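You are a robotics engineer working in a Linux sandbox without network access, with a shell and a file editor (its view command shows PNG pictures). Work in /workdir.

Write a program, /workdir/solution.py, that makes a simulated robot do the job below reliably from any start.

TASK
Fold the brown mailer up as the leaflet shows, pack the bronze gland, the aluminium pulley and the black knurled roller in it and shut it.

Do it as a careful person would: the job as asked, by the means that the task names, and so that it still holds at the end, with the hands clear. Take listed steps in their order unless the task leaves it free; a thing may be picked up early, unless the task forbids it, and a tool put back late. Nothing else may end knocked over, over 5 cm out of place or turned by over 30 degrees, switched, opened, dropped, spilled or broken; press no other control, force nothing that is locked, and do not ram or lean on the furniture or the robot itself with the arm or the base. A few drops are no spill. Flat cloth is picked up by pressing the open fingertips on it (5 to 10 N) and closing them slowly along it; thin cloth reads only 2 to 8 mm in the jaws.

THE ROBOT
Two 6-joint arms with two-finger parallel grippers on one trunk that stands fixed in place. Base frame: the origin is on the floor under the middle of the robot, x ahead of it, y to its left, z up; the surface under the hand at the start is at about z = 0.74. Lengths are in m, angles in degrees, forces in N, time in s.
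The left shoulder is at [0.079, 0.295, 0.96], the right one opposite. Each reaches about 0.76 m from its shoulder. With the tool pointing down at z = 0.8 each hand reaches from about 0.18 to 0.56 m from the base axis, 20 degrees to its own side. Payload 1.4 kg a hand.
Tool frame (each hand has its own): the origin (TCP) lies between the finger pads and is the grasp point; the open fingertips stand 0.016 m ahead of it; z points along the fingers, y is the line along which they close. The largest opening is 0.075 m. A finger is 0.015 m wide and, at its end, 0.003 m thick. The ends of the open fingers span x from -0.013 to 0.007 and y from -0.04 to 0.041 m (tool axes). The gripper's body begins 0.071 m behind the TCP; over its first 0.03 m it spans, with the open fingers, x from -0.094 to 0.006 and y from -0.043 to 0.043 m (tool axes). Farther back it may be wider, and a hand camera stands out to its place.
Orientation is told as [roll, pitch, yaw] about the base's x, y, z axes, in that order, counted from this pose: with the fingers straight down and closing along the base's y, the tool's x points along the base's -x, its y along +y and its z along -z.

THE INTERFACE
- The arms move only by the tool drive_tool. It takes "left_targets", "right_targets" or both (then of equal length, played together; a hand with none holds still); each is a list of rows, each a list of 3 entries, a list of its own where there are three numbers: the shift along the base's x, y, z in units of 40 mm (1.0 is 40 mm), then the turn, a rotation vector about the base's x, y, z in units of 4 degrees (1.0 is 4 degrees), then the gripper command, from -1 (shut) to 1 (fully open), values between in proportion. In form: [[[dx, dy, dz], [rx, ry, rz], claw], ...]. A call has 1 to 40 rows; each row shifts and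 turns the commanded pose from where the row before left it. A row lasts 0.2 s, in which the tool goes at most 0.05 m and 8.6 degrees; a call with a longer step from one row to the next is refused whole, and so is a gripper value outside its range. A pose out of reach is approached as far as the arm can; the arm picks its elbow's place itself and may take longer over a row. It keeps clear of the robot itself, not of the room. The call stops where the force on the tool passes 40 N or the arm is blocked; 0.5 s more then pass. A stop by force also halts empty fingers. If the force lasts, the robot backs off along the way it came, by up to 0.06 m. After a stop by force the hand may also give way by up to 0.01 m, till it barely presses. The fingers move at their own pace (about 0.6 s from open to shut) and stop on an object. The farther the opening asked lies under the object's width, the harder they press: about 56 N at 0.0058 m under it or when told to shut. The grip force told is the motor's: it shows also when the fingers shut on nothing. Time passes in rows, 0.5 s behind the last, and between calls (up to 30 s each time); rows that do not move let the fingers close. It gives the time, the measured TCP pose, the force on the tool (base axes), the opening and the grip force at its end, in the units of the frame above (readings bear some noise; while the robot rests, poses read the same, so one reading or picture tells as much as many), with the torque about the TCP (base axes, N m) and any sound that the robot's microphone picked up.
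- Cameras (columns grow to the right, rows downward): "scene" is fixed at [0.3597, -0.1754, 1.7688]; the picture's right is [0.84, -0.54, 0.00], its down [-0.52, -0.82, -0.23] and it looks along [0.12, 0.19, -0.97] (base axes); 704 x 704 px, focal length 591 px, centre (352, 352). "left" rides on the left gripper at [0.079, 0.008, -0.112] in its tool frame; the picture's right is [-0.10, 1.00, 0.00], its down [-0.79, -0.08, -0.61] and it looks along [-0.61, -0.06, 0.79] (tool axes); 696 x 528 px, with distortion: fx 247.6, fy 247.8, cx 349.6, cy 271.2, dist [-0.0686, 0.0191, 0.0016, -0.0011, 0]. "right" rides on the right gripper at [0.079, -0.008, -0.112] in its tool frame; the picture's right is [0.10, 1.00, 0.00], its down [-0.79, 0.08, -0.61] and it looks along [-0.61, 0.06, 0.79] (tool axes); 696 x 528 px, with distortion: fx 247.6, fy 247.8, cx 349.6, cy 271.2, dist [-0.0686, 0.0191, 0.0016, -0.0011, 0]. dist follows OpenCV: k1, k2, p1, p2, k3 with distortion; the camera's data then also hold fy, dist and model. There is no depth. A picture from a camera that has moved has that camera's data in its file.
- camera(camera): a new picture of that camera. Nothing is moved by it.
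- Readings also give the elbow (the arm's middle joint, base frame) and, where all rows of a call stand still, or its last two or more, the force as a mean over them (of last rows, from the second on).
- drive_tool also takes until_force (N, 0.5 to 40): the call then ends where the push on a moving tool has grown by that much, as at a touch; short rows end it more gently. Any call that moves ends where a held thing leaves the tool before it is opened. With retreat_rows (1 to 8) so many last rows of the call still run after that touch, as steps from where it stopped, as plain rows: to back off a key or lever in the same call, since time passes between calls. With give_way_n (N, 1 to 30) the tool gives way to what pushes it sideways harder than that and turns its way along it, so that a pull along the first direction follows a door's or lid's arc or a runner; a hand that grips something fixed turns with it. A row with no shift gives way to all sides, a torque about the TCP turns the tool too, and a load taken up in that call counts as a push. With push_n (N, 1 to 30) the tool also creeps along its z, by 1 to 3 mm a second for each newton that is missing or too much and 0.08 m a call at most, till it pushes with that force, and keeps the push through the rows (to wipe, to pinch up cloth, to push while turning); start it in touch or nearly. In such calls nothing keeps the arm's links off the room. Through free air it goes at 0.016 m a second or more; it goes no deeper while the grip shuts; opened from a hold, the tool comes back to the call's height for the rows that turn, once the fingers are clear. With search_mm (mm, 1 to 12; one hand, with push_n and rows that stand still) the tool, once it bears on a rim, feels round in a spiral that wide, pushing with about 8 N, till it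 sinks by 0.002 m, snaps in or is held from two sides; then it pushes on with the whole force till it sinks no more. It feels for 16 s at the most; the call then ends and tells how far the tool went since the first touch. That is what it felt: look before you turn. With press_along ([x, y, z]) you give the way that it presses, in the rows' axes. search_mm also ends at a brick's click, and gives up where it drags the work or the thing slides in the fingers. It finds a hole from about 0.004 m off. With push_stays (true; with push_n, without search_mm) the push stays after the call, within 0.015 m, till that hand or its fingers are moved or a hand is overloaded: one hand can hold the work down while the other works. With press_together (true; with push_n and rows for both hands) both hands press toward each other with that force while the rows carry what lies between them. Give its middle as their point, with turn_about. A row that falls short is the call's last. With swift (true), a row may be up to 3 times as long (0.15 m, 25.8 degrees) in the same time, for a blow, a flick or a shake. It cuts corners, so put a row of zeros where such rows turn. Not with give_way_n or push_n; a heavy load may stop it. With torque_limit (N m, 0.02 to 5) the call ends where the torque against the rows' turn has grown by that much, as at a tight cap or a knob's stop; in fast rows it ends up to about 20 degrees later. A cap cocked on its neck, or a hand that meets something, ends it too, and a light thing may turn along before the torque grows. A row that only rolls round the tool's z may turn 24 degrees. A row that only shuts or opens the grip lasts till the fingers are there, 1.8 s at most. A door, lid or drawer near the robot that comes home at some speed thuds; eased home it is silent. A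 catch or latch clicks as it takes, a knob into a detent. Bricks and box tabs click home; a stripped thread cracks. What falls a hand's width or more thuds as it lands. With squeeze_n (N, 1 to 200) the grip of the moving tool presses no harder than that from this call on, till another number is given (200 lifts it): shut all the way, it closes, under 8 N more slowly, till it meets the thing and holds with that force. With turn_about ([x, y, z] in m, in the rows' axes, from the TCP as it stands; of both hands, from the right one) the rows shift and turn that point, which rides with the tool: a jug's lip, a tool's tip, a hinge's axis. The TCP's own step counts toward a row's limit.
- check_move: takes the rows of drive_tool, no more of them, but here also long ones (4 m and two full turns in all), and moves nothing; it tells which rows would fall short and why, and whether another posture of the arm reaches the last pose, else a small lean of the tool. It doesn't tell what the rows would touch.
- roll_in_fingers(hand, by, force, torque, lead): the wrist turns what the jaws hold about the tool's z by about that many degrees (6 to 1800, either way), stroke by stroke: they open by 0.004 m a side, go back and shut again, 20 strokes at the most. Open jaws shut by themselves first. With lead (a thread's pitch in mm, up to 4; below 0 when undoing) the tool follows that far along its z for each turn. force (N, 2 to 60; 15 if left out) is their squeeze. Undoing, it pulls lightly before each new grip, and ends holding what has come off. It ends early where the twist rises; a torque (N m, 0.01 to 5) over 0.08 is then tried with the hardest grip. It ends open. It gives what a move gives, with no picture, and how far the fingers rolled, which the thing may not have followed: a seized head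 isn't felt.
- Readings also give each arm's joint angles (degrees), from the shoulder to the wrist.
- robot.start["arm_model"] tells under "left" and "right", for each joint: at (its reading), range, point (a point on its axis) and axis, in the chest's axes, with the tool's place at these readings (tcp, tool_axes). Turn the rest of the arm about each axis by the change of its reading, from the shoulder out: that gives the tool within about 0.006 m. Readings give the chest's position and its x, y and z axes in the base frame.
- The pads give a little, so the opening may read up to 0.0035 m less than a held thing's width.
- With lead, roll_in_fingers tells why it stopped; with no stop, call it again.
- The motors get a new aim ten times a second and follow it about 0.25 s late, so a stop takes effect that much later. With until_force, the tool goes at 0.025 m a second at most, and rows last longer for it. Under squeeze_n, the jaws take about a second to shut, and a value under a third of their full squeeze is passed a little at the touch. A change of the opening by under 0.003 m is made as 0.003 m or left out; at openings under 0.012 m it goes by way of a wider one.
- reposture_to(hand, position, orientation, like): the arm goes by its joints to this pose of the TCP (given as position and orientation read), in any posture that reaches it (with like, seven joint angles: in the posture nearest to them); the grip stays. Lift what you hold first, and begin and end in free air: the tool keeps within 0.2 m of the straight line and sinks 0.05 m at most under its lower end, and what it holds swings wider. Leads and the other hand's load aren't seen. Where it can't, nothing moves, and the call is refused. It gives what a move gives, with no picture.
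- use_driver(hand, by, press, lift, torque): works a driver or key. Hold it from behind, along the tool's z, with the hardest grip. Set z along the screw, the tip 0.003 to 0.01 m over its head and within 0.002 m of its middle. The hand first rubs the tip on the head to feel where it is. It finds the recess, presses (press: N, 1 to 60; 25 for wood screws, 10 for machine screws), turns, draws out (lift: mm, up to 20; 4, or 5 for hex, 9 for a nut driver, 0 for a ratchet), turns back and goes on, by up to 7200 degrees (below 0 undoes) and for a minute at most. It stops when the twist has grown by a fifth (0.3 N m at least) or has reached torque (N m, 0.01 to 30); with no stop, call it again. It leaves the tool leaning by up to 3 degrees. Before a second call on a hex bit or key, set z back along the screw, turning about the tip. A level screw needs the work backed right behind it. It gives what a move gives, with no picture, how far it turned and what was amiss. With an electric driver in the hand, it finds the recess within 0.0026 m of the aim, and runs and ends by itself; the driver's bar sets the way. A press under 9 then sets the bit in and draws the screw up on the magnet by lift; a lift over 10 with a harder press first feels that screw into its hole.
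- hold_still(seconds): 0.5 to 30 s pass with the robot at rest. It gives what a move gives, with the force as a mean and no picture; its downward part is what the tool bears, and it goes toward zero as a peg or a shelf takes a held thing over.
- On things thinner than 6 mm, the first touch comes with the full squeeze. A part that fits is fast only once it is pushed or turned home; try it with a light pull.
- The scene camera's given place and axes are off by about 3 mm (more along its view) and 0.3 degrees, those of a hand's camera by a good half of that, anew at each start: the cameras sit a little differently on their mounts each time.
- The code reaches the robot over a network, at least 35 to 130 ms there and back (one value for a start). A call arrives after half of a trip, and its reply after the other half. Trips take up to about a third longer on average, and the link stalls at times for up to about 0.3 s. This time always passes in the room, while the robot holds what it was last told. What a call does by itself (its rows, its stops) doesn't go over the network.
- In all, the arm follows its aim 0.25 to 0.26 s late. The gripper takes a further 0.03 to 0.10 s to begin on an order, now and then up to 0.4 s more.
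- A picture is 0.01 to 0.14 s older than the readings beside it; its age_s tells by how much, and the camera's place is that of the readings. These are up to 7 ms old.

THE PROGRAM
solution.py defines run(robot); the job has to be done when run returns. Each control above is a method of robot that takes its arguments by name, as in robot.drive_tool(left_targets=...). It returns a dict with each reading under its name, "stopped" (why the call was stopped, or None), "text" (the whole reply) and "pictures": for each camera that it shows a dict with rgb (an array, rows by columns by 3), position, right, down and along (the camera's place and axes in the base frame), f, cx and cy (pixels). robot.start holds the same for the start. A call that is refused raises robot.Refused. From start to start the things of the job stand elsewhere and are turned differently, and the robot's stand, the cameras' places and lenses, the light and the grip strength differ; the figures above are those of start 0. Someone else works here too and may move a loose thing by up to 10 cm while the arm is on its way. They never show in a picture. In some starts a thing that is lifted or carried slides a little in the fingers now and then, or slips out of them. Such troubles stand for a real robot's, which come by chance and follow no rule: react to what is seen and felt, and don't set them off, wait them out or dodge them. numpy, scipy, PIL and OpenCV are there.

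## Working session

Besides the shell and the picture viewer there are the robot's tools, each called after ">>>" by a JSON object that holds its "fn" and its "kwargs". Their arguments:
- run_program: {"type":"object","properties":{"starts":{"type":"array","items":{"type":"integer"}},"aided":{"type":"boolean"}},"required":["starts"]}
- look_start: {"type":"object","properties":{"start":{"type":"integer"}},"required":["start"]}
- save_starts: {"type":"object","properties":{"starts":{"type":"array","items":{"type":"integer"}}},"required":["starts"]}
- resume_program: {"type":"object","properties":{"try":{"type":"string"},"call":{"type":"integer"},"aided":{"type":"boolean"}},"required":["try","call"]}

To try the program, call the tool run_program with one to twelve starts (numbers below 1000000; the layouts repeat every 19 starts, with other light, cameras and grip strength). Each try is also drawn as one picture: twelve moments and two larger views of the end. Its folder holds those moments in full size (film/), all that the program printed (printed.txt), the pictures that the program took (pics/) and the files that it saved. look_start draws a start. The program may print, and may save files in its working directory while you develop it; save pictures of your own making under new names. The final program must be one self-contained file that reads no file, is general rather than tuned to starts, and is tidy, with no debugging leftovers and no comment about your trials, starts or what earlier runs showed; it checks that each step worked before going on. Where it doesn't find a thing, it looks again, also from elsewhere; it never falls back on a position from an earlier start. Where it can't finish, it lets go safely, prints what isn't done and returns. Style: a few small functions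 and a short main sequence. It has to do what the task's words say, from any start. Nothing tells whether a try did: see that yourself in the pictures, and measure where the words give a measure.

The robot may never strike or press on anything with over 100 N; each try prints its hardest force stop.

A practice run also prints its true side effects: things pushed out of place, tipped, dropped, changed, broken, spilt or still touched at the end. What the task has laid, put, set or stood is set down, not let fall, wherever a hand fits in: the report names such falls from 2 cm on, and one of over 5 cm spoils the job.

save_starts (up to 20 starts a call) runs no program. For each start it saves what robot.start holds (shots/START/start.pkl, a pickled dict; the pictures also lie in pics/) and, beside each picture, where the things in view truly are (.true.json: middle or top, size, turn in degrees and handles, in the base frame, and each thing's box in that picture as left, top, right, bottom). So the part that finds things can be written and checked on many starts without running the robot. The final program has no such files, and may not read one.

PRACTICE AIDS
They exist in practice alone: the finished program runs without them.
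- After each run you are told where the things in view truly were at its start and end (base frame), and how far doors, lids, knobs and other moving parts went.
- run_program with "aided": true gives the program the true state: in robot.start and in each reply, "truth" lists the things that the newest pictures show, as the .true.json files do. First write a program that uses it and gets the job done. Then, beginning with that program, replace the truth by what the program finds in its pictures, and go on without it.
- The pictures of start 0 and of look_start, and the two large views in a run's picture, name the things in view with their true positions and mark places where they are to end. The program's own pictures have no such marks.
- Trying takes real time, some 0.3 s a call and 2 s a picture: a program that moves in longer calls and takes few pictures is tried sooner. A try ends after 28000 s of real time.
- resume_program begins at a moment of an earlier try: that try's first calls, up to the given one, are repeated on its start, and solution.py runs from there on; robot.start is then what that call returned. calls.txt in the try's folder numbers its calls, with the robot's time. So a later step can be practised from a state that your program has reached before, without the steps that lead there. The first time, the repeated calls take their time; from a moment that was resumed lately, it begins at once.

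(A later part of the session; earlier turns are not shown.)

```bash
cd /workdir && cat src/f_fold.py
```

```text
# ---------------------------------------------------------------- folding in general

ELASTIC_ANGLE = 9.5
KEPT_SHARE = 0.63
DWELL = 6.0


def fold_for(rest):
    """How far a crease has to be folded to stay at an angle once it has sprung back."""
    return ELASTIC_ANGLE + rest / KEPT_SHARE


def rest_after(fold):
    return KEPT_SHARE * (fold - ELASTIC_ANGLE)


def stages(start, end, step):
    return np.linspace(start, end, 2 + int(abs(end - start) / step))[1:]


def sweep(rig, side, arc, angles, force, most):
    """Push a finger along an arc of aims, and learn the load from how far it lags."""
    drift = np.zeros(3)
    for number, angle in enumerate([*angles] + [angles[-1]] * 3):
        aim, ahead = arc(angle), unit(arc(angle + 1).point - arc(angle - 1).point)
        drift -= ahead * (drift @ ahead)
        rig.move(side, aim.by(*drift).pushing(*(force * ahead)), pace=12)
        lag = aim.point - rig.here(side, aim.at).point
        if number + 1 >= len(angles) and (lag @ ahead < 2.5 or force == most):
            return
        force = np.clip(force + 0.2 * lag @ ahead, 0, most)
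        drift += np.clip(0.6 * (lag - ahead * (lag @ ahead)), -4, 4)


def press_over(rig, side, arc, crease, target):
    """Press the front or back wall on from 135 degrees, which bends its ears back. Returns the angle reached."""
    outward, force, angle = -PANELS[crease].hinge[1] / -54, 5.0, 135.0
    while angle < target - 1 and force < 29:
        rig.move(side, arc(angle + 3).pushing(0, -0.25 * outward * force, -force))
        _, y, z = rig.here(side).point
        angle = 183 - np.degrees(np.arctan2(z - CARD / 2, 54 - outward * y))
        force += np.clip(0.5 * (target - angle), 1.5, 5)
    rig.move(side, arc(angle).pushing(0, -0.17 * outward * force, -0.7 * force))
    return min(angle, 165)


def hold_down(rig, side, aim, force, approach=110):
    rig.fly(side, aim.by(0, 0, 2).back(approach).opened(0), aim.by(0, 0, 4), pace=25)
    rig.move(side, aim.pushing(0, 0, -force), pace=12)


def back_away(rig, side, distance):
    here = rig.here(side)
    rig.fly(side, here, here.back(distance), pace=18)


PINCH_SLANTS = (-3.5, -5.5, -2.5, -4.5)


def pinch_up(rig, side, spot, outward, slant, least, angles):
    """With one fingertip pressed on a spot, pinch the edge of the next panel and roll the hand to lift it.

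    The slant shares the hand's weight between the tips. The jaws close to `least` at the most.
    """
    def rolled(angle, opening):
        return Aim(vec(*spot, CARD), lean(side, 0, outward * angle, 90), (0, outward * side * (opening / 2 + 2), 0))

    opening = rig.jaws(side, FULL_OPENING)
    flat, force = rolled(-6, opening), (0, -4 * outward, -24)
    rig.fly(side, flat.by(0, 0, 50), flat.by(0, 0, 18))
    rig.settle(side, flat.by(0, 0, 10))
    rig.move(side, flat, flat.pushing(0, 0, -24), rolled(slant, opening).pushing(*force))
    opening = rig.jaws(side, least, 14.5)
    for angle in angles if rig.arms[side].grip > 4 else ():
        rig.move(side, rolled(angle, opening).pushing(*force)._replace(twist=vec(0.25 * outward, 0, 0)))
    return rig.here(side, flat.at)._replace(point=flat.point)


def end_pinch(rig, side, pinch, way_out):
    rig.together({side: [pinch.pushing(0, 0, -12).opened(FULL_OPENING)]}, 40, squeeze_n=UNLIMITED)
    rig.fly(side, pinch, pinch.by(*way_out), pace=20)


# ---------------------------------------------------------------- the front and back walls

def lift_flap(rig):
    """Bend the flap up a little, so that it can be gripped."""
    side = working_side(rig)
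    for slant in PINCH_SLANTS:
        if rig.mailer["flap"] < 14:
            pinch = pinch_up(rig, side, (0, 218), 1, slant, 54, stages(0, 48, 7))
            rig.wait(DWELL / 2)
            end_pinch(rig, side, pinch, (0, -30, 45))
            rig.look({"flap": 22})
    require(rig.mailer["flap"] >= 14, "the flap does not lift")


def raise_back(rig):
    """Swing the back wall up by the flap. The flap is bent back meanwhile, which keeps the lid's crease straight."""
    side = working_side(rig)

    def arc(angle, flap, load=0.0):
        force = turn("x", angle) @ (0, load, 2 * load)
        return Aim(on_panel("flap", (side * 15, 262, 0), flap, 0, angle), lean(side, 30, max(angle + flap, 33) - 90, 90),
                   force=force, twist=vec(-0.24 * load, 0, 0))

    seen = rig.look()
    if seen["back"] > 40:
        return
    grip = arc(seen["back"], seen["flap"] + seen["lid"])
    outside = grip.by(*(turn("x", seen["back"] + seen["flap"] + seen["lid"]) @ (side * 19, 34, 0)))
    rig.fly(side, outside.by(0, 0, 70).opened(20), outside.by(0, 0, 20))
    hold_down(rig, -side, Aim(vec(0, 15, CARD), lean(-side, 38, swing=85)), 16)
    rig.settle(side, outside)
    rig.move(side, grip)
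    require(rig.jaws(side, 0, 40) > 1.0, "the fingers missed the flap")
    rig.move(side, *[arc(angle, max(32 - angle, 8), 1) for angle in stages(seen["back"], 104, 10)], pace=14)
    rig.wait(DWELL / 2)
    rig.move(side, *[arc(angle, 20) for angle in stages(104, 52, 12)], pace=18)
    rig.jaws(side, 30)
    back_away(rig, side, 60)
    back_away(rig, -side, 160)
    rig.fly(side, Aim(vec(0, 160, 235), lean(side, 20, -10, 90)), Aim(vec(0, 50, 170), lean(side, 10, -20, 90)))
    require(rig.look({"back": 50, "lid": 0, "flap": 20}, drift=6)["back"] > 40, "the back wall does not stay raised")


def pinch_front(rig, side):
    """Lift the front wall's edge and keep it lifted. Returns the hand's aim."""
    for slant in PINCH_SLANTS:
        pinch = pinch_up(rig, side, (22 * side, -49.5), -1, slant, 58.5, (6, 12, 17, 22))
        if rig.look({"front": 18}, 10)["front"] > 12:
            return pinch
        end_pinch(rig, side, pinch, (0, 10, 45))
    raise Failed("the front wall does not lift")


def fold_front(rig):
    """Fold the front wall over so far that it will stay nearly upright."""
    holder = working_side(rig)
    pusher = -holder

    def arc(angle, radius=None):
        point = (55 * pusher, -54 - (radius or interp(angle, (20, 45, 130), (51, 52, 54))), interp(angle, (20, 50), (-9, -3)))
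        axes = lean(pusher, interp(angle, (20, 60, 140), (58, 55, 25)), swing=interp(angle, (20, 90, 140), (95, 100, 115)))
        return Aim(on_panel("front", point, angle), axes)

    angle = rig.look()["front"]
    wedge = Aim(vec(55 * pusher, -135, 10), arc(0).axes)
    rig.fly(pusher, wedge.by(0, -55, 60).opened(0), wedge.by(0, -50, 15))
    if angle < 16:
        pinch = pinch_front(rig, holder)
        rig.move(pusher, wedge, arc(17), arc(23), pace=15)
        end_pinch(rig, holder, pinch, (0, 25, 35))
        angle = 23
    else:
        rig.move(pusher, wedge.by(0, 0, 0.3 * angle), arc(angle - 8), pace=15)
    hold_down(rig, holder, Aim(vec(-15 * holder, 15, CARD), lean(holder, 0, -22, 90)), 20, 35)
    target = fold_for(83)
    for _ in range(3):
        sweep(rig, pusher, arc, stages(angle, 138, 16), 5, 9)
        press_over(rig, pusher, arc, "front", target)
        rig.wait(DWELL)
        angle = 62
        rig.move(pusher, *map(arc, stages(138, angle, 20)), pace=25)
        rest = rig.look({"front": 83, **dict.fromkeys(ears("front"), -5)}, 15)["front"]
        require(rest > 50, "the finger slipped off the front wall")
        if rest > 76:
            break
        target = min(162, target + (83 - rest) / KEPT_SHARE)
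    rig.fly(pusher, arc(angle, 90), Aim(vec(100 * pusher, -230, 130), lean(pusher, 30, swing=80)))
    back_away(rig, holder, 110)
    require(rig.look({"front": rest}, 4)["front"] > 66, "the front wall does not stay up")


def ears(wall):
    return [f"{word} {wall} ear" for word in SIDES.values()]


def front_grip(side, angle, x=40, out=35):
    return Aim(on_panel("front", (side * x, -96, 0), angle), lean(side, out, 90 - max(angle, 72), 90))


def grip_front(rig, side, squeeze=30, **posture):
    angle = np.clip(rig.mailer["front"], 55, 98)
    grip = front_grip(side, angle, **posture)
    above = grip.by(0, -24 * np.cos(np.radians(angle)), 40)
    rig.fly(side, above.by(0, 0, 40).opened(36), above)
    rig.settle(side, grip)
    require(rig.jaws(side, 0, squeeze) > 1.0, "the fingers missed the front wall")


def let_go_upward(rig, side, opening, height=55):
    here = rig.here(side)
    rig.move(side, here, pace=25)
    rig.jaws(side, opening)
    rig.fly(side, here.by(0, 0, height), pace=20)


def carry(rig):
    """Take the mailer by its front wall and bring it to the station, with the lid away from the robot."""
    for _ in range(4):
        way = way_to(rig, {**STATION, "x": STATION["x"] - 18})
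        if arrived(way, 10, 4):
            return
        side = working_side(rig)
        grip_front(rig, side, 15, x=25, out=8)
        frames, here = frames_along(rig, way), rig.here(side)
        rig.move(side, *[here.carried(np.linalg.inv(frames[0]) @ frame) for frame in frames[1:]], pace=20)
        expect_at(rig, frames[-1])
        let_go_upward(rig, side, 36, 70)
        stand_by(rig)
        rig.look({"front": rig.mailer["front"]}, 6, drift=12)
    raise Failed("the mailer does not follow the hand")


def fold_back(rig):
    """Fold the back wall over so far that it will stay upright."""
    def arc(angle):
        point = (-55, 54 + interp(angle, (95, 125), (110, 56)), interp(angle, (95, 125), (-8, -3)))
        axes = lean(LEFT, interp(angle, (95, 130, 170), (62, 30, 20)), interp(angle, (75, 90), (-14, 0)), interp(angle, (95, 135), (0, 80)),
                    interp(angle, (45, 75, 90, 120, 170), (5, -4, -8, -25, -10)))
        return Aim(on_panel("back", point, angle), axes, opening=0)

    def beside(angle):
        return Aim(arc(angle).point + (-110, 0, 20), lean(LEFT, 62, swing=15), opening=0)

    start = min(rig.look()["back"], 90) - 8
    hold_down(rig, RIGHT, Aim(vec(185, 0, CARD), lean(RIGHT, 35)), 20)
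    rig.move(LEFT, beside(start), *map(arc, [start, *stages(start, 100, 16), 110, 120, 130, 138]), pace=20)
    target = press_over(rig, LEFT, arc, "back", fold_for(93))
    rig.wait(DWELL + 4)
    rig.fly(LEFT, arc(target), *map(arc, stages(target, 76, 10)), beside(76), pace=25)
    back_away(rig, RIGHT, 70)
    stand_by(rig)
    seen = rig.look({"back": 92, "front": 68, "flap": 20, **dict.fromkeys(ears("back"), -30)}, drift=5)
    require(seen["back"] > 80, "the back wall does not stay up")


def set_back_upright(rig, side=RIGHT):
    """Nudge the back wall till it stands just short of upright, where the side walls pass both it and the wings."""
    extra = 0.0
    for _ in range(5):
        angle = rig.mailer["back"]
        if 85 < angle < 90.7:
            return
        way = np.sign(88 - angle)

        def arc(at, x=60):
            axes = lean(side, 62, swing=interp(at, (45, 100), (15, -5))) if way > 0 else lean(side, 30, 56)
            return Aim(on_panel("back", (side * x, 204, -5 * way), at), axes, opening=0)

        clear = angle - 12 * way
        rig.fly(side, arc(clear, 200), arc(clear))
        for _ in range(3):
            rig.move(side, arc(88 + way * (extra - 1.5)).pushing(0, -0.7 * way, 0), pace=8)
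            rig.move(side, arc(88 - 14 * way), pace=15)
            angle = rig.look({"back": 88}, 5, sides=(-side,))["back"]
            if way * (88 - angle) < 2.5:
                break
            extra += way * (88 - angle)
        rig.fly(side, arc(88 - 14 * way, 200))
        stand_by(rig, [side])
        extra = 0.0
    raise Failed("the back wall does not stay upright")


# ---------------------------------------------------------------- the ears

def hold_by_front(rig, side, angle):
    """Grip the front wall, stand it at an angle, draw the mailer to the station and press it down."""
    grip_front(rig, side)
    frames = frames_along(rig, way_to(rig, STATION))
    expect_at(rig, frames[-1])
    rig.move(side, front_grip(side, angle), front_grip(side, angle), front_grip(side, angle).pushing(0, 0, -14), pace=12)
    rig.look({"front": angle}, 4, drift=max(3, length(difference(frames[0], frames[-1])) / 2))


def fold_back_ear(rig, side, target):
    name, wall = f"{SIDES[side]} back ear", min(rig.mailer["back"], 90)

    def arc(angle):
        point = (side * interp(angle, (120, 170), (136, 132)), interp(angle, (0, 40, 90), (65, 67, 78)), -4)
        axes = lean(side, interp(angle, (120, 170), (60, 52)), swing=interp(angle, (0, 90, 140, 175), (0, 5, 30, 55)))
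        return Aim(on_panel(name, point, angle, interp(angle, (30, 90, 140), (wall, min(wall, 89), 78))), axes)

    way_in = ((220, 20, 100), (190, 116, 50), (113, 116, 16), (116, 88, 13))
    rig.fly(side, *[Aim(vec(side * x, y, z), arc(0).axes, opening=0) for x, y, z in way_in], pace=25, trust=0)
    sweep(rig, side, arc, stages(-45, target, 19), 2, 5)
    rig.wait(DWELL)
    rig.fly(side, *map(arc, stages(target, 75, 20)), arc(75).by(side * 50, -10, 60), pace=25)
    return rig.look({name: rest_after(target), "back": 82})[name]


def fold_front_ear(rig, side, target, opening=55):
    name, wall = f"{SIDES[side]} front ear", rig.mailer["front"]

    def arc(angle):
        axes = lean(side, 40, 0, 90, interp(angle, (0, 90), (15, 0)))
        return Aim(on_panel(name, (side * 133, -85, -4), angle, wall), axes, (0, -side * (opening / 2 + 1), 0), opening=opening)

    start = min(rig.mailer[name], 85) - 25
    rig.fly(side, arc(start).by(side * 40, 0, 100), arc(start).by(0, 0, 70), arc(start))
    sweep(rig, side, arc, stages(start, target, 22), 1.5, 5)
    rig.wait(DWELL)
    rig.fly(side, *map(arc, stages(target, 72, 20)), arc(72).by(0, 0, 70), pace=25)
    return rig.look({name: rest_after(target)})[name]


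def fold_ears(rig, side):
    """Fold both ears of one side in, while the other hand holds the front wall."""
    hold_by_front(rig, -side, 84)
    for wall, fold in (("back", fold_back_ear), ("front", fold_front_ear)):
        target = fold_for(98)
        for _ in range(3):
            if rig.mailer[f"{SIDES[side]} {wall} ear"] < 87:
                target = min(176, target + max(0, 98 - fold(rig, side, target)) / KEPT_SHARE)
        require(rig.mailer[f"{SIDES[side]} {wall} ear"] > 82, f"the {SIDES[side]} {wall} ear does not stay in")
    let_go_upward(rig, -side, 30)
    stand_by(rig)
    rig.look({"front": 84}, 4)


# ---------------------------------------------------------------- the double side walls

def side_wall(side, outer, top, inner):
    return {f"{SIDES[side]} {name}": angle for name, angle in (("outer", outer), ("top", top), ("inner", inner))}


def straddle(side, x=94, z=22):
    """The fingers on both sides of a double wall, with the palm on its top."""
    axes, palm = lean(side, 0, 46), vec(6, 0, -75)
    return Aim(vec(side * x, 32, z) + axes @ palm, axes, palm)


def lift_side_wall(rig, side):
    """Tip the mailer so that a finger gets under the flat side wall, set it down again and raise the wall."""
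    def arc(angle):
        point = on_panel(f"{SIDES[side]} outer", (side * 216.3, -5, interp(angle, (20, 50), (-9, -3))), angle)
        return Aim(point, lean(side, interp(angle, (20, 50, 90), (58, 50, 25)), interp(angle, (20, 60, 90), (0, 20, 30))))

    if f"{SIDES[-side]} inner" in rig.locked:
        rig.fly(-side, straddle(-side).by(0, -20, 70).opened(40), straddle(-side).by(0, -10, 35))
        rig.settle(-side, straddle(-side, z=28))
        rig.move(-side, straddle(-side).pushing(0, 0, -12))
        require(rig.jaws(-side, 0, 25) > 5, "the fingers missed the double wall")
        grip, tipping = straddle(-side, 95, 23), pose(up(6)) @ about((-100 * side, 0, 0), turn("y", -6 * side))
    else:
        hold_by_front(rig, -side, 90)
        grip, tipping = front_grip(-side, 90), pose(up(10)) @ about((0, 54, 0), turn("x", -9) @ turn("y", -3 * side))
    wedge = Aim(vec(side * 255, -5, 12), arc(0).axes, opening=0)
    rig.together({-side: [grip, grip.carried(tipping)], side: [wedge.by(-side * 35, -15, 140), wedge.by(side * 7, 0, 58)]}, 20)
    rig.move(side, wedge, wedge.by(-side * 35, 0, 0), pace=15)
    rig.together({-side: [grip, grip.pushing(0, 0, -13)], side: [arc(17), arc(22)]})
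    require(rig.look(side_wall(side, 14, 7, 6), 6, drift=4)[f"{SIDES[side]} outer"] > 7, "the finger did not get under the side wall")
    rig.move(side, *map(arc, (35, 50, 65, 80, 90)), pace=15)
    require(rig.look(side_wall(side, 83, 8, 7), 8)[f"{SIDES[side]} outer"] > 70, "the side wall did not come up")


def roll_side_wall(rig, side):
    """With one finger behind the raised wall, roll its inner half over the ears and down. The hand keeps off the wing."""
    def rolling(x, z, out, push=(0, 0), opening=48):
        point = vec(side * x, interp(z, (30, 100), (24, 2)), z)
        axes = lean(side, out, interp(z, (30, 100), (46, 35)), swing=0.45 * out)
        return Aim(point, axes, (0, side * opening / 2, 0), vec(side * push[0], 0, push[1]), opening=opening)

    over = [rolling(85, 112, 25, (-2.5, 0)), rolling(70, 99, 25, (-2, -2)), rolling(66, 78, 25, (-1, -4))]
    down = [rolling(65, 68, 25, (0, -4.5)), rolling(56, 65, 25, (-2, -4)), rolling(54, 47, 15, (-2, -3)), rolling(53, 32, 8, (-2, -2))]
    rig.move(side, *[rolling(101, 116, 25, opening=opening) for opening in (10, 20, 30, 40, 48)])
    rig.move(side, *over, pace=8)
    for shift in (0, -7, 5):
        rig.move(side, *[aim.by(0, shift, 0) for aim in (over[-1], *down, down[-1])], pace=8)
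        if length((rig.here(side, down[-1].at).point - down[-1].point)[::2]) < 12:
            break
        rig.move(side, *down[::-1], over[-1].by(0, 0, 10), pace=8)
    else:
        raise Failed(f"the {SIDES[side]} wall does not roll in")
    for opening in (34, 21):
        rig.jaws(side, opening)
        rig.move(side, straddle(side, 99 - opening / 2, 28), pace=8)


def seat_side_wall(rig, side):
    """Squeeze the double wall, ease the grip and press on its top till the tabs click into the floor."""
    for eased in (8.4, 9.4, 7.6, 9.0, 8.0):
        rig.jaws(side, 0, 30)
        rig.move(side, straddle(side, z=27), pace=8)
        rig.jaws(side, 14)
        rig.jaws(side, eased, 30)
        for force in (12, 20, 25):
            rig.move(side, straddle(side).pushing(0, 0, -force), pace=8)
            if rig.clicks >= 2:
                return
        rig.move(side, straddle(side, z=28), pace=15)
        rig.jaws(side, 20)


def leave_side_wall(rig, side):
    rig.move(side, straddle(side, z=27), pace=25)
    rig.jaws(side, 50)
    rig.fly(side, straddle(side).by(0, -20, 78), pace=20)


def close_side(rig, side):
    """Raise one side wall, roll it in over the ears and lock it. A wall that was rolled before is only looked at."""
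    word, first = SIDES[side], f"{SIDES[-side]} inner" not in rig.locked
    closed = {**side_wall(side, 90, 80, 99), f"{word} back ear": 90, f"{word} front ear": 90}
    if rig.mailer[f"{word} inner"] < 45:
        if first:
            set_back_upright(rig, side)
        lift_side_wall(rig, side)
        rig.mailer, rig.clicks = {**rig.mailer, **closed}, 0
        roll_side_wall(rig, side)
        seat_side_wall(rig, side)
        leave_side_wall(rig, side)
        if first:
            let_go_upward(rig, -side, 30)
        else:
            leave_side_wall(rig, -side)
    stand_by(rig)
    seen = rig.look({**side_wall(side, 90, 80, 99), "front": 90, "back": 90}, 5, drift=5)
    require(rig.clicks or abs(seen[f"{word} outer"] - 90) < 3, f"the {word} wall did not lock")
    rig.mailer = {**rig.mailer, **closed}
    rig.locked |= set(closed)
```

```bash
cd /workdir && cat src/g_shut.py src/h_main.py src/z_dev.py
```

```text
# ---------------------------------------------------------------- packing

Berth = namedtuple("Berth", "x y tilt end flank height")
BERTHS = dict(zip(PARTS, (Berth(-24, 19, 38, -46, 15, 13), Berth(24, 18, 38, 42, 25, 11), Berth(-1, -14, 26, 0, 21, 11))))


def exit_path(side, aim):
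    x, y, _ = aim.point
    return [Aim(vec(x, y - 8, 75), aim.axes), Aim(vec(side * 40, -50, 110), aim.axes)]


def put_in(rig, part):
    """Carry a part into the open mailer and set it down. Returns where, if it stayed in the hand all the way."""
    berth = BERTHS[part]
    side, tilt, foot_in_hand = pick_up(rig, part, berth.tilt)
    if abs(tilt - berth.tilt) > 4:
        set_aside(rig, part, side, tilt)
        side, tilt, foot_in_hand = pick_up(rig, part, berth.tilt)
    down = Aim(vec(berth.x, berth.y, CARD), lean(side, 0, tilt), foot_in_hand)
    del rig.feet[part]
    rig.move(side, rig.here(side).by(0, 0, 10), Aim(vec(side * 190, -20, 45), down.axes), pace=30)
    rig.move(side, Aim(vec(side * 150, -20, 105), down.axes), down.by(0, -12, 98), down.by(0, 0, 50), pace=30)
    rig.settle(side, down.by(0, 0, 22), slack=20)
    rig.move(side, down.pushing(0, 0, -2.5), pace=4)
    held = holds(rig, side, part)
    rig.jaws(side, 2 * part.radius + 7)
    rig.fly(side, down.by(0, 0, 30), pace=12)
    rig.fly(side, *exit_path(side, rig.here(side)), pace=25)
    return down.point if held else None


def peek(rig, side):
    """A hand's picture of the open mailer from straight above."""
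    beside, over = (Aim(vec(side * x, y, z), lean(side, 0, 6, 90), opening=0) for x, y, z in ((190, -55, 150), (-10, -30, 115)))
    rig.fly(side, beside, over)
    view = rig.view(side)
    rig.fly(side, beside)
    stand_by(rig, [side])
    return view


def seen_inside(rig, part, felt):
    """Where a part is seen in the mailer, along with those packed before it. Failing that, where the hand felt it last."""
    stand_by(rig)
    frame, due, views = frame_of(rig.look()), PARTS[:PARTS.index(part) + 1], []
    floor = place(frame @ pose(up(CARD - TABLE_Z)), grid(np.arange(-70, 71, 3.0), np.arange(-33, 34, 3.0)).reshape(-1, 3))
    for side in (None, *SIDES):
        views.append(peek(rig, side) if side else rig.views[0])
        found = find_parts(views, floor, 0.5, due)
        if len(found) == len(due):
            return place(np.linalg.inv(frame), found[part])
    return felt


def shove(rig, berth, foot):
    """Push a part by its flank along the mailer's floor, to make room for the next. Returns where to."""
    way, y = np.sign(berth.end), np.clip(foot[1], 0, 22)
    start = Aim(vec(foot[0] - way * (berth.flank + 11), y, berth.height), lean(LEFT, 0, berth.tilt), opening=0)
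    end = start.by(berth.end - foot[0] + 8 * way, 0, 0)
    rig.fly(LEFT, Aim(vec(-150, -40, 125), start.axes, opening=0), *exit_path(LEFT, start)[::-1], start.by(0, 0, 25), pace=25)
    rig.settle(LEFT, start.by(0, 0, 18), slack=20)
    rig.fly(LEFT, start, pace=5, trust=0.7)
    rig.move(LEFT, start, end.pushing(way, 0, 0), pace=5)
    rig.fly(LEFT, end.by(-6 * way, 0, 20), *exit_path(LEFT, end), pace=15)
    return vec(berth.end, y, CARD)


def pack(rig, part):
    """Put a part in the mailer. One that slips has to turn up either on the table or in the mailer."""
    berth, foot = BERTHS[part], None
    for _ in range(4):
        if foot is None:
            foot = seen_inside(rig, part, put_in(rig, part) if is_found(rig, part) else None)
    require(foot is not None, f"the {part.name} does not get into the mailer")
    for _ in range(3):
        if np.sign(berth.end) * (berth.end - foot[0]) > 10:
            foot = seen_inside(rig, part, shove(rig, berth, foot))


# ---------------------------------------------------------------- the lid

def lid_grip(side):
    return Aim(vec(side * 72, 53, 128), lean(side, 68, 0, 90))


def hold_lid(rig, side):
    rig.fly(side, Aim(vec(side * 210, 10, 150), lean(side, 40, 10, 45), opening=34), lid_grip(side).back(95), lid_grip(side).back(40))
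    rig.settle(side, lid_grip(side))
    require(rig.jaws(side, 0, 45) > 1.0, "the fingers missed the lid")
    rig.move(side, lid_grip(side).pushing(0, 0, -8))
    rig.look()


def release_sideways(rig, side, aim, opening):
    rig.move(side, aim, pace=25)
    rig.jaws(side, opening)
    rig.fly(side, aim.back(100), pace=18)


def fold_flap(rig):
    def arc(angle, x=45):
        point = on_panel("flap", (x, 271.5, interp(angle, (0, 90), (-7, -3))), angle, 0, 90)
        return Aim(point, lean(RIGHT, interp(angle, (0, 90), (62, 52)), interp(angle, (60, 125), (0, 45))), opening=0)

    target = fold_for(75)
    for _ in range(3):
        start = rig.mailer["flap"] - 25
        if start > 42:
            return
        rig.fly(RIGHT, Aim(vec(200, 20, 200), arc(0).axes, opening=0), arc(start, 170), arc(start))
        sweep(rig, RIGHT, arc, stages(start, target, 20), 1.5, 6)
        rig.wait(DWELL)
        rig.fly(RIGHT, *map(arc, stages(target, 45, 20)), arc(45, 170), pace=25)
        target = min(target + (75 - rig.look({"flap": 75})["flap"]) / KEPT_SHARE, 145)
    raise Failed("the flap does not stay folded")


def wing_pinch(side, angle=0):
    """Both a folded wing and the lid between the fingers, with the lid at an angle."""
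    grip = Aim(vec(side * 57, 51, 114.5), lean(side, interp(angle, (15, 60), (70, 72)), 0, 90))
    return grip.carried(about((0, 54, 67.5), turn("x", angle)))


def fold_wing(rig, side, opening=58):
    """Sweep a wing round with one finger of the open hand, then pinch it to the lid."""
    name = f"{SIDES[side]} wing"

    def arc(angle):
        point = on_panel(name, (side * 127, interp(angle, (0, 90), (162.5, 168.5)), -4), angle, 0, 90)
        axes = lean(side, 70, 0, 90, interp(angle, (0, 90), (10, 0)))
        return Aim(point, axes, (0, side * (opening / 2 + 1), 0), opening=opening)

    rig.fly(side, arc(0).by(side * 73, -8, 40), arc(0).by(side * 58, 14, 15), arc(0).by(0, 14, 0))
    rig.move(side, *[arc(angle).pushing(*(2.5 * unit(arc(angle + 1).point - arc(angle).point))) for angle in range(0, 141, 20)], pace=12)
    rig.move(side, wing_pinch(side), pace=8)
    require(rig.jaws(side, 0, 28) > 4, f"the {name} is not between the fingers")
    rig.move(side, wing_pinch(side).pushing(0, 0, -8))
    rig.look({name: 172}, 4)


def crease_lid(rig):
    """Bend the lid forward by its pinched wings, so that it will shut without pushing the mailer away."""
    def bent(side, angle, force):
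        push = force * turn("x", angle) @ (0, -1, 0) - up(interp(angle, (0, 40), (5, 1)))
        return wing_pinch(side, angle).pushing(*push)

    rig.together({side: [bent(side, angle, 1) for angle in (10, 20, 30, 40, 48)] for side in SIDES})
    rig.wait(DWELL)
    rest = rest_after(48)
    rig.together({side: [bent(side, 38, 0), wing_pinch(side, rest)] for side in SIDES})
    for side in SIDES:
        rig.jaws(side, 44)
    rig.fly_together({side: [wing_pinch(side, rest).back(100)] for side in SIDES}, 15)
    rig.look({"lid": rest, **{f"{word} wing": rest_after(172) for word in SIDES.values()}}, 4)


def fold_lid_parts(rig):
    """Fold the flap and the wings while one hand or the other holds the lid."""
    hold_lid(rig, LEFT)
    fold_flap(rig)
    fold_wing(rig, RIGHT)
    release_sideways(rig, LEFT, lid_grip(LEFT), 30)
    fold_wing(rig, LEFT)
    crease_lid(rig)
    require(min(rig.mailer[f"{word} wing"] for word in SIDES.values()) > 88, "a wing does not stay folded")


def shut(rig):
    """Push the lid down with one hand while the other guides the flap in behind the front wall."""
    def on_lid(angle, x=-15):
        axes = lean(LEFT, interp(angle, (0, 50, 90), (62, 50, 35)), interp(angle, (50, 90), (0, 10)), 0, interp(angle, (0, 40), (4, 0)))
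        return Aim(on_panel("lid", (x, 205, -interp(angle, (50, 90), (7, 3))), angle, 90), axes, opening=0)

    def pressed(angle, force):
        return on_lid(angle).pushing(*(force * turn("x", angle) @ (0, -1, 0)))

    def on_flap(angle, lid=50, gap=4):
        return Aim(on_panel("flap", (20, 266.5, -gap), angle, lid, 90), lean(RIGHT, 46, 11, 90, 8))

    start, flap, aside = min(rig.mailer["lid"], 45), rig.mailer["flap"], Aim(vec(180, -60, 150), lean(RIGHT, 48, 0, 90), opening=0)
    rig.fly_together({LEFT: [Aim(vec(-190, 50, 160), lean(LEFT, 58, 10, 0, 10), opening=0), on_lid(start - 18, -110), on_lid(start - 12)],
                      RIGHT: [aside]})
    sweep(rig, LEFT, on_lid, (start, (start + 50) / 2, 50), 0.5, 3)
    rig.look({"lid": 47}, 5)
    rig.move(RIGHT, on_flap(flap - 9, gap=28)._replace(axes=aside.axes), on_flap(flap - 5, gap=12), pace=20)
    sweep(rig, RIGHT, on_flap, stages(flap - 10, 112, 14), 1, 5)
    rig.together({RIGHT: [on_flap(112, 54).pushing(0, 3, 0)], LEFT: [pressed(54, 2)]}, 8)
    rig.move(LEFT, *[pressed(angle, 2.5) for angle in (58, 62, 68)], pace=8)
    rig.fly(RIGHT, Aim(vec(35, -70, 95), on_flap(112).axes), aside, pace=20)
    rig.look({"lid": 63, "flap": 107}, 5)
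    rig.move(LEFT, *[pressed(angle, 4) for angle in (75, 83, 90)], pressed(90, 12), pace=8)
    rig.wait(DWELL)
    rig.fly(LEFT, on_lid(90), on_lid(90).by(-15, 0, 60), pace=20)
    stand_by(rig)
    rig.wait(DWELL)
    require(is_shut(rig), "the lid does not stay shut")


def is_shut(rig):
    """Do the pictures fit a shut lid better than one that is ajar?"""
    seen = rig.look({"lid": 91, "flap": 89}, 0.5)
    options = [{**seen, "lid": lid, "flap": flap} for lid, flap in ((91, 89), (83, 97), (72, 106), (80, 76), (55, 76))]
    rig.mailer = max(options, key=lambda option: agreement(rig.views, option)[1])
    return rig.mailer is options[0]


# ---------------------------------------------------------------- the job

def let_go(rig):
    """Take all pressure off, open the hands and bring them clear, as far as that goes."""
    for side, arm in rig.arms.items():
        with suppress(Failed):
            here = rig.here(side)
            rig.move(side, here, pace=25)
            rig.jaws(side, min(arm.opening + 45, FULL_OPENING) if arm.opening > 2 else 0)
            rig.fly(side, here.back(35).by(0, 0, 45), here.back(70).by(0, 0, max(45, 120 - here.point[2])), pace=18)
    if rig.mailer["back"] < 20 or abs(wrap(rig.mailer["yaw"] - STATION["yaw"])) < 30:
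        with suppress(Failed):
            stand_by(rig)


def attempt(rig, step, *arguments, tries=3):
    """Do a step; after a failure let go, look anew and try again. Returns what went wrong in the end, if anything."""
    trouble = None
    for _ in range(tries):
        try:
            if trouble and rig.views:
                rig.look({name: rig.mailer[name] for name in CREASES}, 4, drift=16)
            step(rig, *arguments)
            return None
        except Failed as failure:
            trouble = failure
        let_go(rig)
    return trouble


STEPS = [
    ("find the mailer", find_blank),
    ("measure the arms", calibrate),
    *[(f"put the {part.name} aside", park, part) for part in PARTS],
    ("turn the mailer", slide_sideways),
    ("lift the flap", lift_flap),
    ("raise the back wall", raise_back),
    ("fold the front wall", fold_front),
    ("turn the mailer back", carry),
    ("fold the back wall", fold_back),
    *[(f"fold the {SIDES[side]} ears", fold_ears, side) for side in (LEFT, RIGHT)],
    *[(f"roll in the {SIDES[side]} wall", close_side, side) for side in (RIGHT, LEFT)],
    *[(f"pack the {part.name}", pack, part) for part in PARTS],
    ("fold the flap and the wings", fold_lid_parts),
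    ("shut the lid", shut),
]


def run(robot):
    rig = Rig(robot)
    for number, (_, step, *arguments) in enumerate(STEPS):
        trouble = attempt(rig, step, *arguments)
        if trouble:
            print(f"Stopped because {trouble}. Not done:", "; ".join(name for name, *_ in STEPS[number:]))
            return
    print("The mailer is folded, packed and shut.")


# ---- dev hook
import pickle as _pk, time as _time, base64 as _b64, zlib as _zl, traceback as _tb
np.set_printoptions(precision=1, suppress=True, linewidth=220)
_LONG = {'front wall': 'front', 'back wall': 'back', 'lid': 'lid', 'tuck flap': 'flap'}
_SH = {'front': 'F', 'back': 'B', 'lid': 'Lid', 'flap': 'Fl'}
_S = dict(T={}, t=0, n=0, states={}, looks=[], seen=set())
STATE, FROM, UNTIL, TRIES, PEEK = None, 0, 99, 3, ()
def log(*a):
    with open('log.txt', 'a') as f: print(f"[{_S['n']} t{_S['t']:.0f}]", *a, _S.pop('peek', '') if a[0] in ('  mv', '  jaws') else '', file=f)
def _short(n): return _SH.get(n) or ''.join(w[0] for w in n.split())
def _truth():
    T = _S['T']
    if 'brown mailer' not in T: return None
    m = T['brown mailer']; o = dict(x=1000*m['centre'][0], y=1000*m['centre'][1], yaw=m['yaw'])
    for n, x in T.items():
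        if 'now' in x and n in _S['seen']: w = n[13:]; o[_LONG.get(w, w.replace('outer wall', 'outer').replace('inner wall', 'inner').replace('wall top', 'top').replace('lid wing', 'wing'))] = x['now']
    return o
def _where(k=2): return '<'.join(f.name for f in _tb.extract_stack()[::-1][k:k+2])
_call, _look, _jaws, _tog, _require, _fp, _cal, _agree = Rig.call, Rig.look, Rig.jaws, Rig.together, require, find_parts, Arm.calibrate, agreement
class _Spy:
    def __init__(s, robot): s._r = robot
    def __getattr__(s, k): return getattr(s._r, k)
    def camera(s, camera):
        r = s._r.camera(camera=camera); _S['n'] += 1; t = r.get('truth') or []
        for x in (t['things'] if isinstance(t, dict) else t): _S['T'][x['name']] = x; _S['seen'].add(x['name'])
        return r
def call(self, control, **a):
    r = _call(self, control, **a); _S['t'] = r['time']; _S['n'] += 1; _S['seen'] = set()
    ex = [l for l in r['text'].split('\n') if any(k in l for k in ('short by', 'heard', 'stopped in'))]
    if ex: log('  !!', *[e.split('as far as the arm can')[-1][:200] for e in ex])
    if r['stopped']: log('  STOP', *[(k, r[k]) for k in r if k.endswith(('ft_force', 'position', 'joint angles', 'opening')) and 'chest' not in k], r['stopped'])
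    _S['r'] = r
    if _S.get('step') in PEEK:
        for c in ('scene', 'left', 'right'): self.robot.camera(camera=c)
        tr = _truth(); _S['peek'] = f" || {vec(tr['x'], tr['y'], tr['yaw'])} t{_S['T']['brown mailer']['tilt']} " + ' '.join(f"{_short(n)}={tr[n]:.0f}" for n in CREASES if abs(tr.get(n, 0)) > 3 and n not in self.locked)
    return r
def agreement(*a, **k):
    _S['share'] = _agree(*a, **k); return _S['share']
def look(self, *a, **k):
    try: return _look(self, *a, **k)
    finally:
        m, tr = self.mailer, _truth(); p = lambda m: vec(m['x'], m['y'], wrap(m['yaw']))
        s = ' '.join(f"{_short(n)}={m[n]:.0f}" + (f"({tr[n]:.0f})" if tr and n in tr and abs(tr[n]-m[n]) > 1.5 else '') for n in CREASES if (abs(m[n]) > 3 and n not in self.locked) or tr and abs(tr.get(n, m[n])-m[n]) > 3)
        log('LOOK', _where(), p(m), (p(m)-p(tr)) if tr else '', f"tilt{_S['T']['brown mailer']['tilt']}" if tr and _S['T']['brown mailer']['tilt'] else '', f"sh{_S['share'][1]:.2f}", s)
        _S['looks'].append(dict(n=_S['n'], t=_S['t'], mailer=dict(m), truth=tr, args=(a, k), arms=_pk.dumps({s: {k: v for k, v in x.__dict__.items() if k != 'sightings'} for s, x in self.arms.items()})))
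def jaws(self, side, opening, *a):
    o = _jaws(self, side, opening, *a); log('  jaws', SIDES[side][0], opening, '->', round(o, 1), _S['r'][SIDES[side]+'_grip_force']); return o
def together(self, paths, pace=10, frame=None, **k):
    r = _tog(self, paths, pace, frame, **k)
    log('  mv', _where(), *[f"{SIDES[s][0]} {p[-1].point} e{self.here(s, p[-1].at, frame).point-p[-1].point}" + (f" F{p[-1].force} a{turn_between(p[-1].axes, self.here(s, p[-1].at, frame).axes)}" if length(p[-1].force) else '') for s, p in paths.items()]); return r
def require(c, trouble):
    if not c: log('FAILED', trouble)
    _require(c, trouble)
def find_parts(*a):
    f = _fp(*a); log('PARTS', _where(), *[f"{p.name[:5]} {v[:2]}" + (f" e{v[:2]-1000*vec(*_S['T'][p.name]['centre'][:2])}" if p.name in _S['T'] else '') for p, v in f.items()]); return f
def _calibrate(self, given, seen, info):
    before = difference(self.camera(given, self.angles, self.errors), seen); _cal(self, given, seen, info)
    log('CAL', self.name, len(self.sightings), before, difference(self.camera(given, self.angles, self.errors), seen), np.round(_S['share'], 2))
Rig.call, Rig.look, Rig.jaws, Rig.together, Arm.calibrate = call, look, jaws, together, _calibrate
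def run(robot):
    robot = _Spy(robot)
    if STATE:
        rig = Rig.__new__(Rig); d, _S['n'] = _pk.loads(_zl.decompress(_b64.b64decode(STATE))); rig.__dict__.update(d); rig.robot = robot; rig.views = [None]
        rig.arms = {}
        for s, x in d['arms'].items(): rig.arms[s] = Arm.__new__(Arm); rig.arms[s].__dict__.update(x)
        rig.feet = {p: d['feet'][p.name] for p in PARTS if p.name in d['feet']}
        if d['room']: rig.room = Room.__new__(Room); rig.room.__dict__.update(d['room'])
    else: rig = Rig(robot)
    for i, (name, step, *args) in list(enumerate(STEPS))[FROM:UNTIL+1]:
        d = {**rig.__dict__, 'robot': None, 'views': [], 'arms': {s: a.__dict__ for s, a in rig.arms.items()}, 'room': rig.room and rig.room.__dict__, 'feet': {p.name: f for p, f in rig.feet.items()}}
        _S['states'][i] = (_S['n'], _S['t'], _pk.dumps((d, _S['n']))); log('=====', i, name); _S['step'] = i
        def noted(rig, *args):
            try: step(rig, *args)
            except Failed as f: print(f"t{_S['t']:.0f} {i} {name}: {str(f)[:90]}"); log('EXC', f); raise
        try: trouble = attempt(rig, noted, *args, tries=TRIES)
        finally: _pk.dump(dict(states=_S['states'], looks=_S['looks']), open('states.pkl', 'wb'))
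        if i == 1: log('ERRORS', *[a.errors for a in rig.arms.values()])
        if i == 5 and rig.room: log('ROOM edge', rig.room.near_edge, 'limit', rig.room.limits[[50, 80, 110, 140, 170]])
        if trouble: print('GAVE UP'); break
    else: print('ALL DONE')
    log('END'); print('t', round(_S['t']))
```

View /workdir/runs/110_start302/film.png

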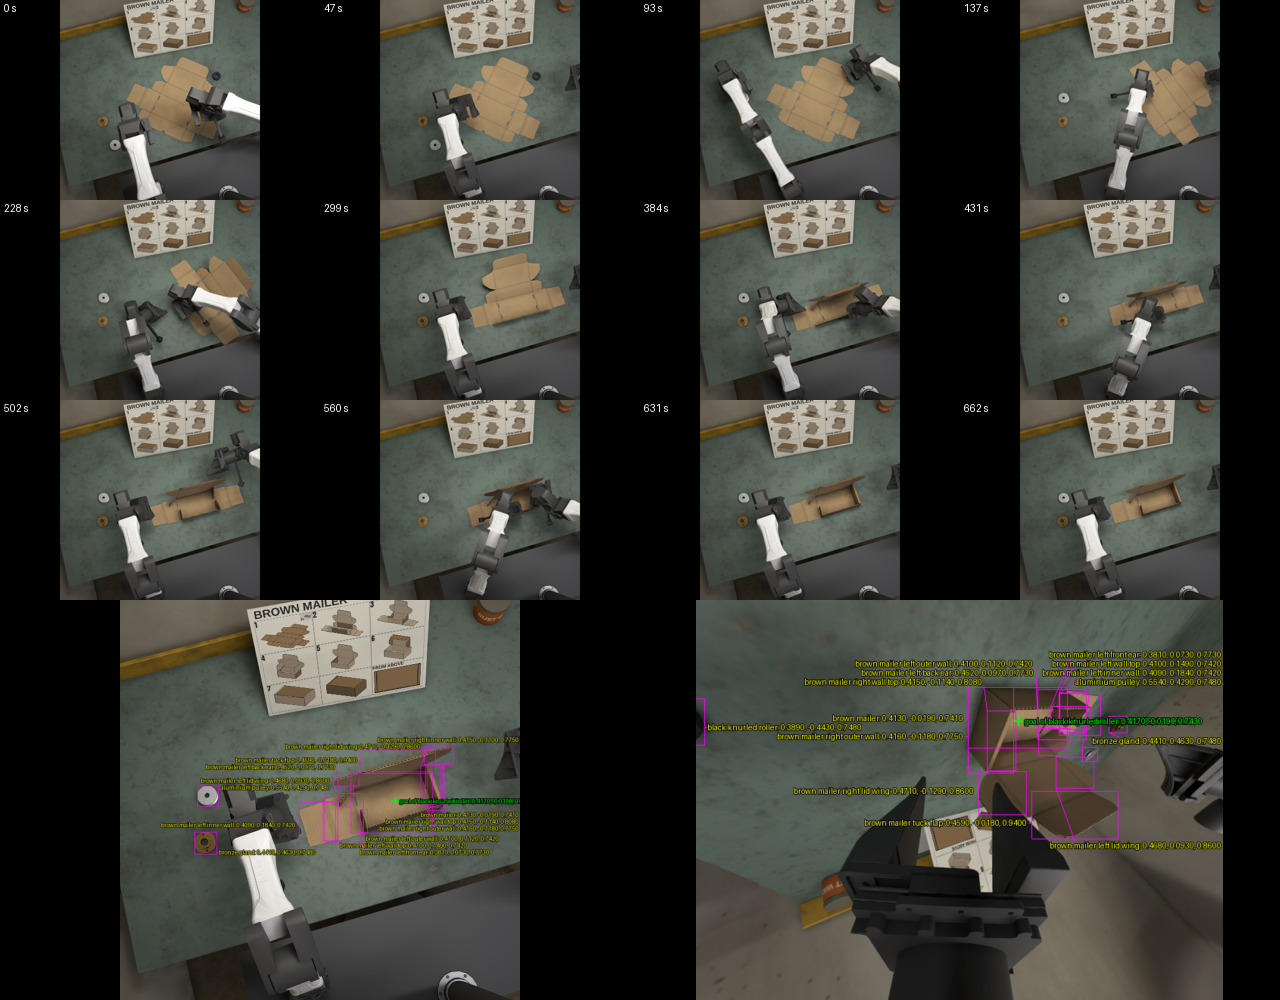

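```bash
cd /workdir && ls runs/110_start302/pics | grep png | tail -60 | tr '\n' ' '; echo; tail -95 runs/110_start302/calls.txt | cut -c1-150 | head -100
```

```text
238_right.png 239_scene.png 240_left.png 241_right.png 259_scene.png 260_left.png 261_right.png 267_scene.png 268_left.png 269_right.png 287_scene.png 288_left.png 289_right.png 304_scene.png 305_left.png 306_right.png 312_scene.png 313_left.png 314_right.png 320_scene.png 321_left.png 322_right.png 340_scene.png 341_left.png 342_right.png 357_scene.png 358_left.png 359_right.png 365_scene.png 366_left.png 367_right.png 372_scene.png 373_left.png 381_scene.png 382_left.png 383_right.png 388_scene.png 389_left.png 390_right.png 393_scene.png 394_left.png 395_right.png 417_scene.png 418_left.png 419_right.png 428_scene.png 429_left.png 430_right.png 439_scene.png 440_left.png 441_right.png 451_scene.png 452_left.png 453_right.png 462_scene.png 463_left.png 464_right.png 473_scene.png 474_left.png 475_right.png 
354 525.7 s hold_still
355 525.9 s camera
356 526.0 s camera
357 526.2 s camera
358 530.0 s drive_tool
359 531.4 s hold_still
360 531.5 s camera
361 531.7 s camera
362 531.9 s camera
363 534.1 s drive_tool
364 537.5 s drive_tool
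365 540.5 s drive_tool
366 542.2 s drive_tool
367 543.4 s drive_tool
368 545.1 s drive_tool
369 545.9 s drive_tool
370 547.6 s drive_tool
371 548.5 s drive_tool
372 550.6 s drive_tool
373 552.0 s drive_tool
374 554.3 s drive_tool
375 555.5 s drive_tool
376 557.2 s drive_tool
377 558.6 s drive_tool
378 559.9 s drive_tool
379 561.3 s drive_tool
380 562.5 s drive_tool
381 565.4 s drive_tool
382 566.8 s hold_still
383 567.0 s camera
384 567.1 s camera
385 567.3 s camera
386 570.3 s drive_tool
387 571.6 s drive_tool
388 573.6 s drive_tool
389 576.5 s drive_tool
390 578.9 s drive_tool
391 581.0 s drive_tool
392 583.4 s drive_tool
393 584.8 s hold_still
394 585.0 s camera
395 585.1 s camera
396 585.3 s camera
397 586.5 s drive_tool
398 587.8 s drive_tool
399 590.0 s drive_tool
400 591.2 s drive_tool
401 593.3 s drive_tool
402 596.0 s drive_tool
403 597.8 s drive_tool
404 599.2 s hold_still
405 599.4 s camera
406 599.5 s camera
407 599.7 s camera
408 602.2 s drive_tool
409 603.5 s drive_tool
410 604.3 s drive_tool
411 606.4 s drive_tool
412 608.8 s drive_tool
413 611.3 s drive_tool
414 613.3 s drive_tool
415 615.8 s drive_tool
416 617.2 s hold_still
417 617.3 s camera
418 617.5 s camera
419 617.6 s camera
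420 618.8 s drive_tool
421 620.0 s drive_tool
422 622.4 s drive_tool
423 623.6 s drive_tool
424 625.3 s drive_tool
425 627.9 s drive_tool
426 629.8 s drive_tool
427 631.2 s hold_still
428 631.3 s camera
429 631.5 s camera
430 631.6 s camera
431 634.1 s drive_tool
432 635.4 s drive_tool
433 637.6 s drive_tool
434 640.5 s drive_tool
435 642.9 s drive_tool
436 645.0 s drive_tool
437 647.4 s drive_tool
438 648.9 s hold_still
439 649.0 s camera
440 649.1 s camera
441 649.3 s camera
442 650.6 s drive_tool
443 651.9 s drive_tool
444 654.1 s drive_tool
445 655.5 s drive_tool
446 657.3 s drive_tool
447 660.0 s drive_tool
448 661.9 s drive_tool
```

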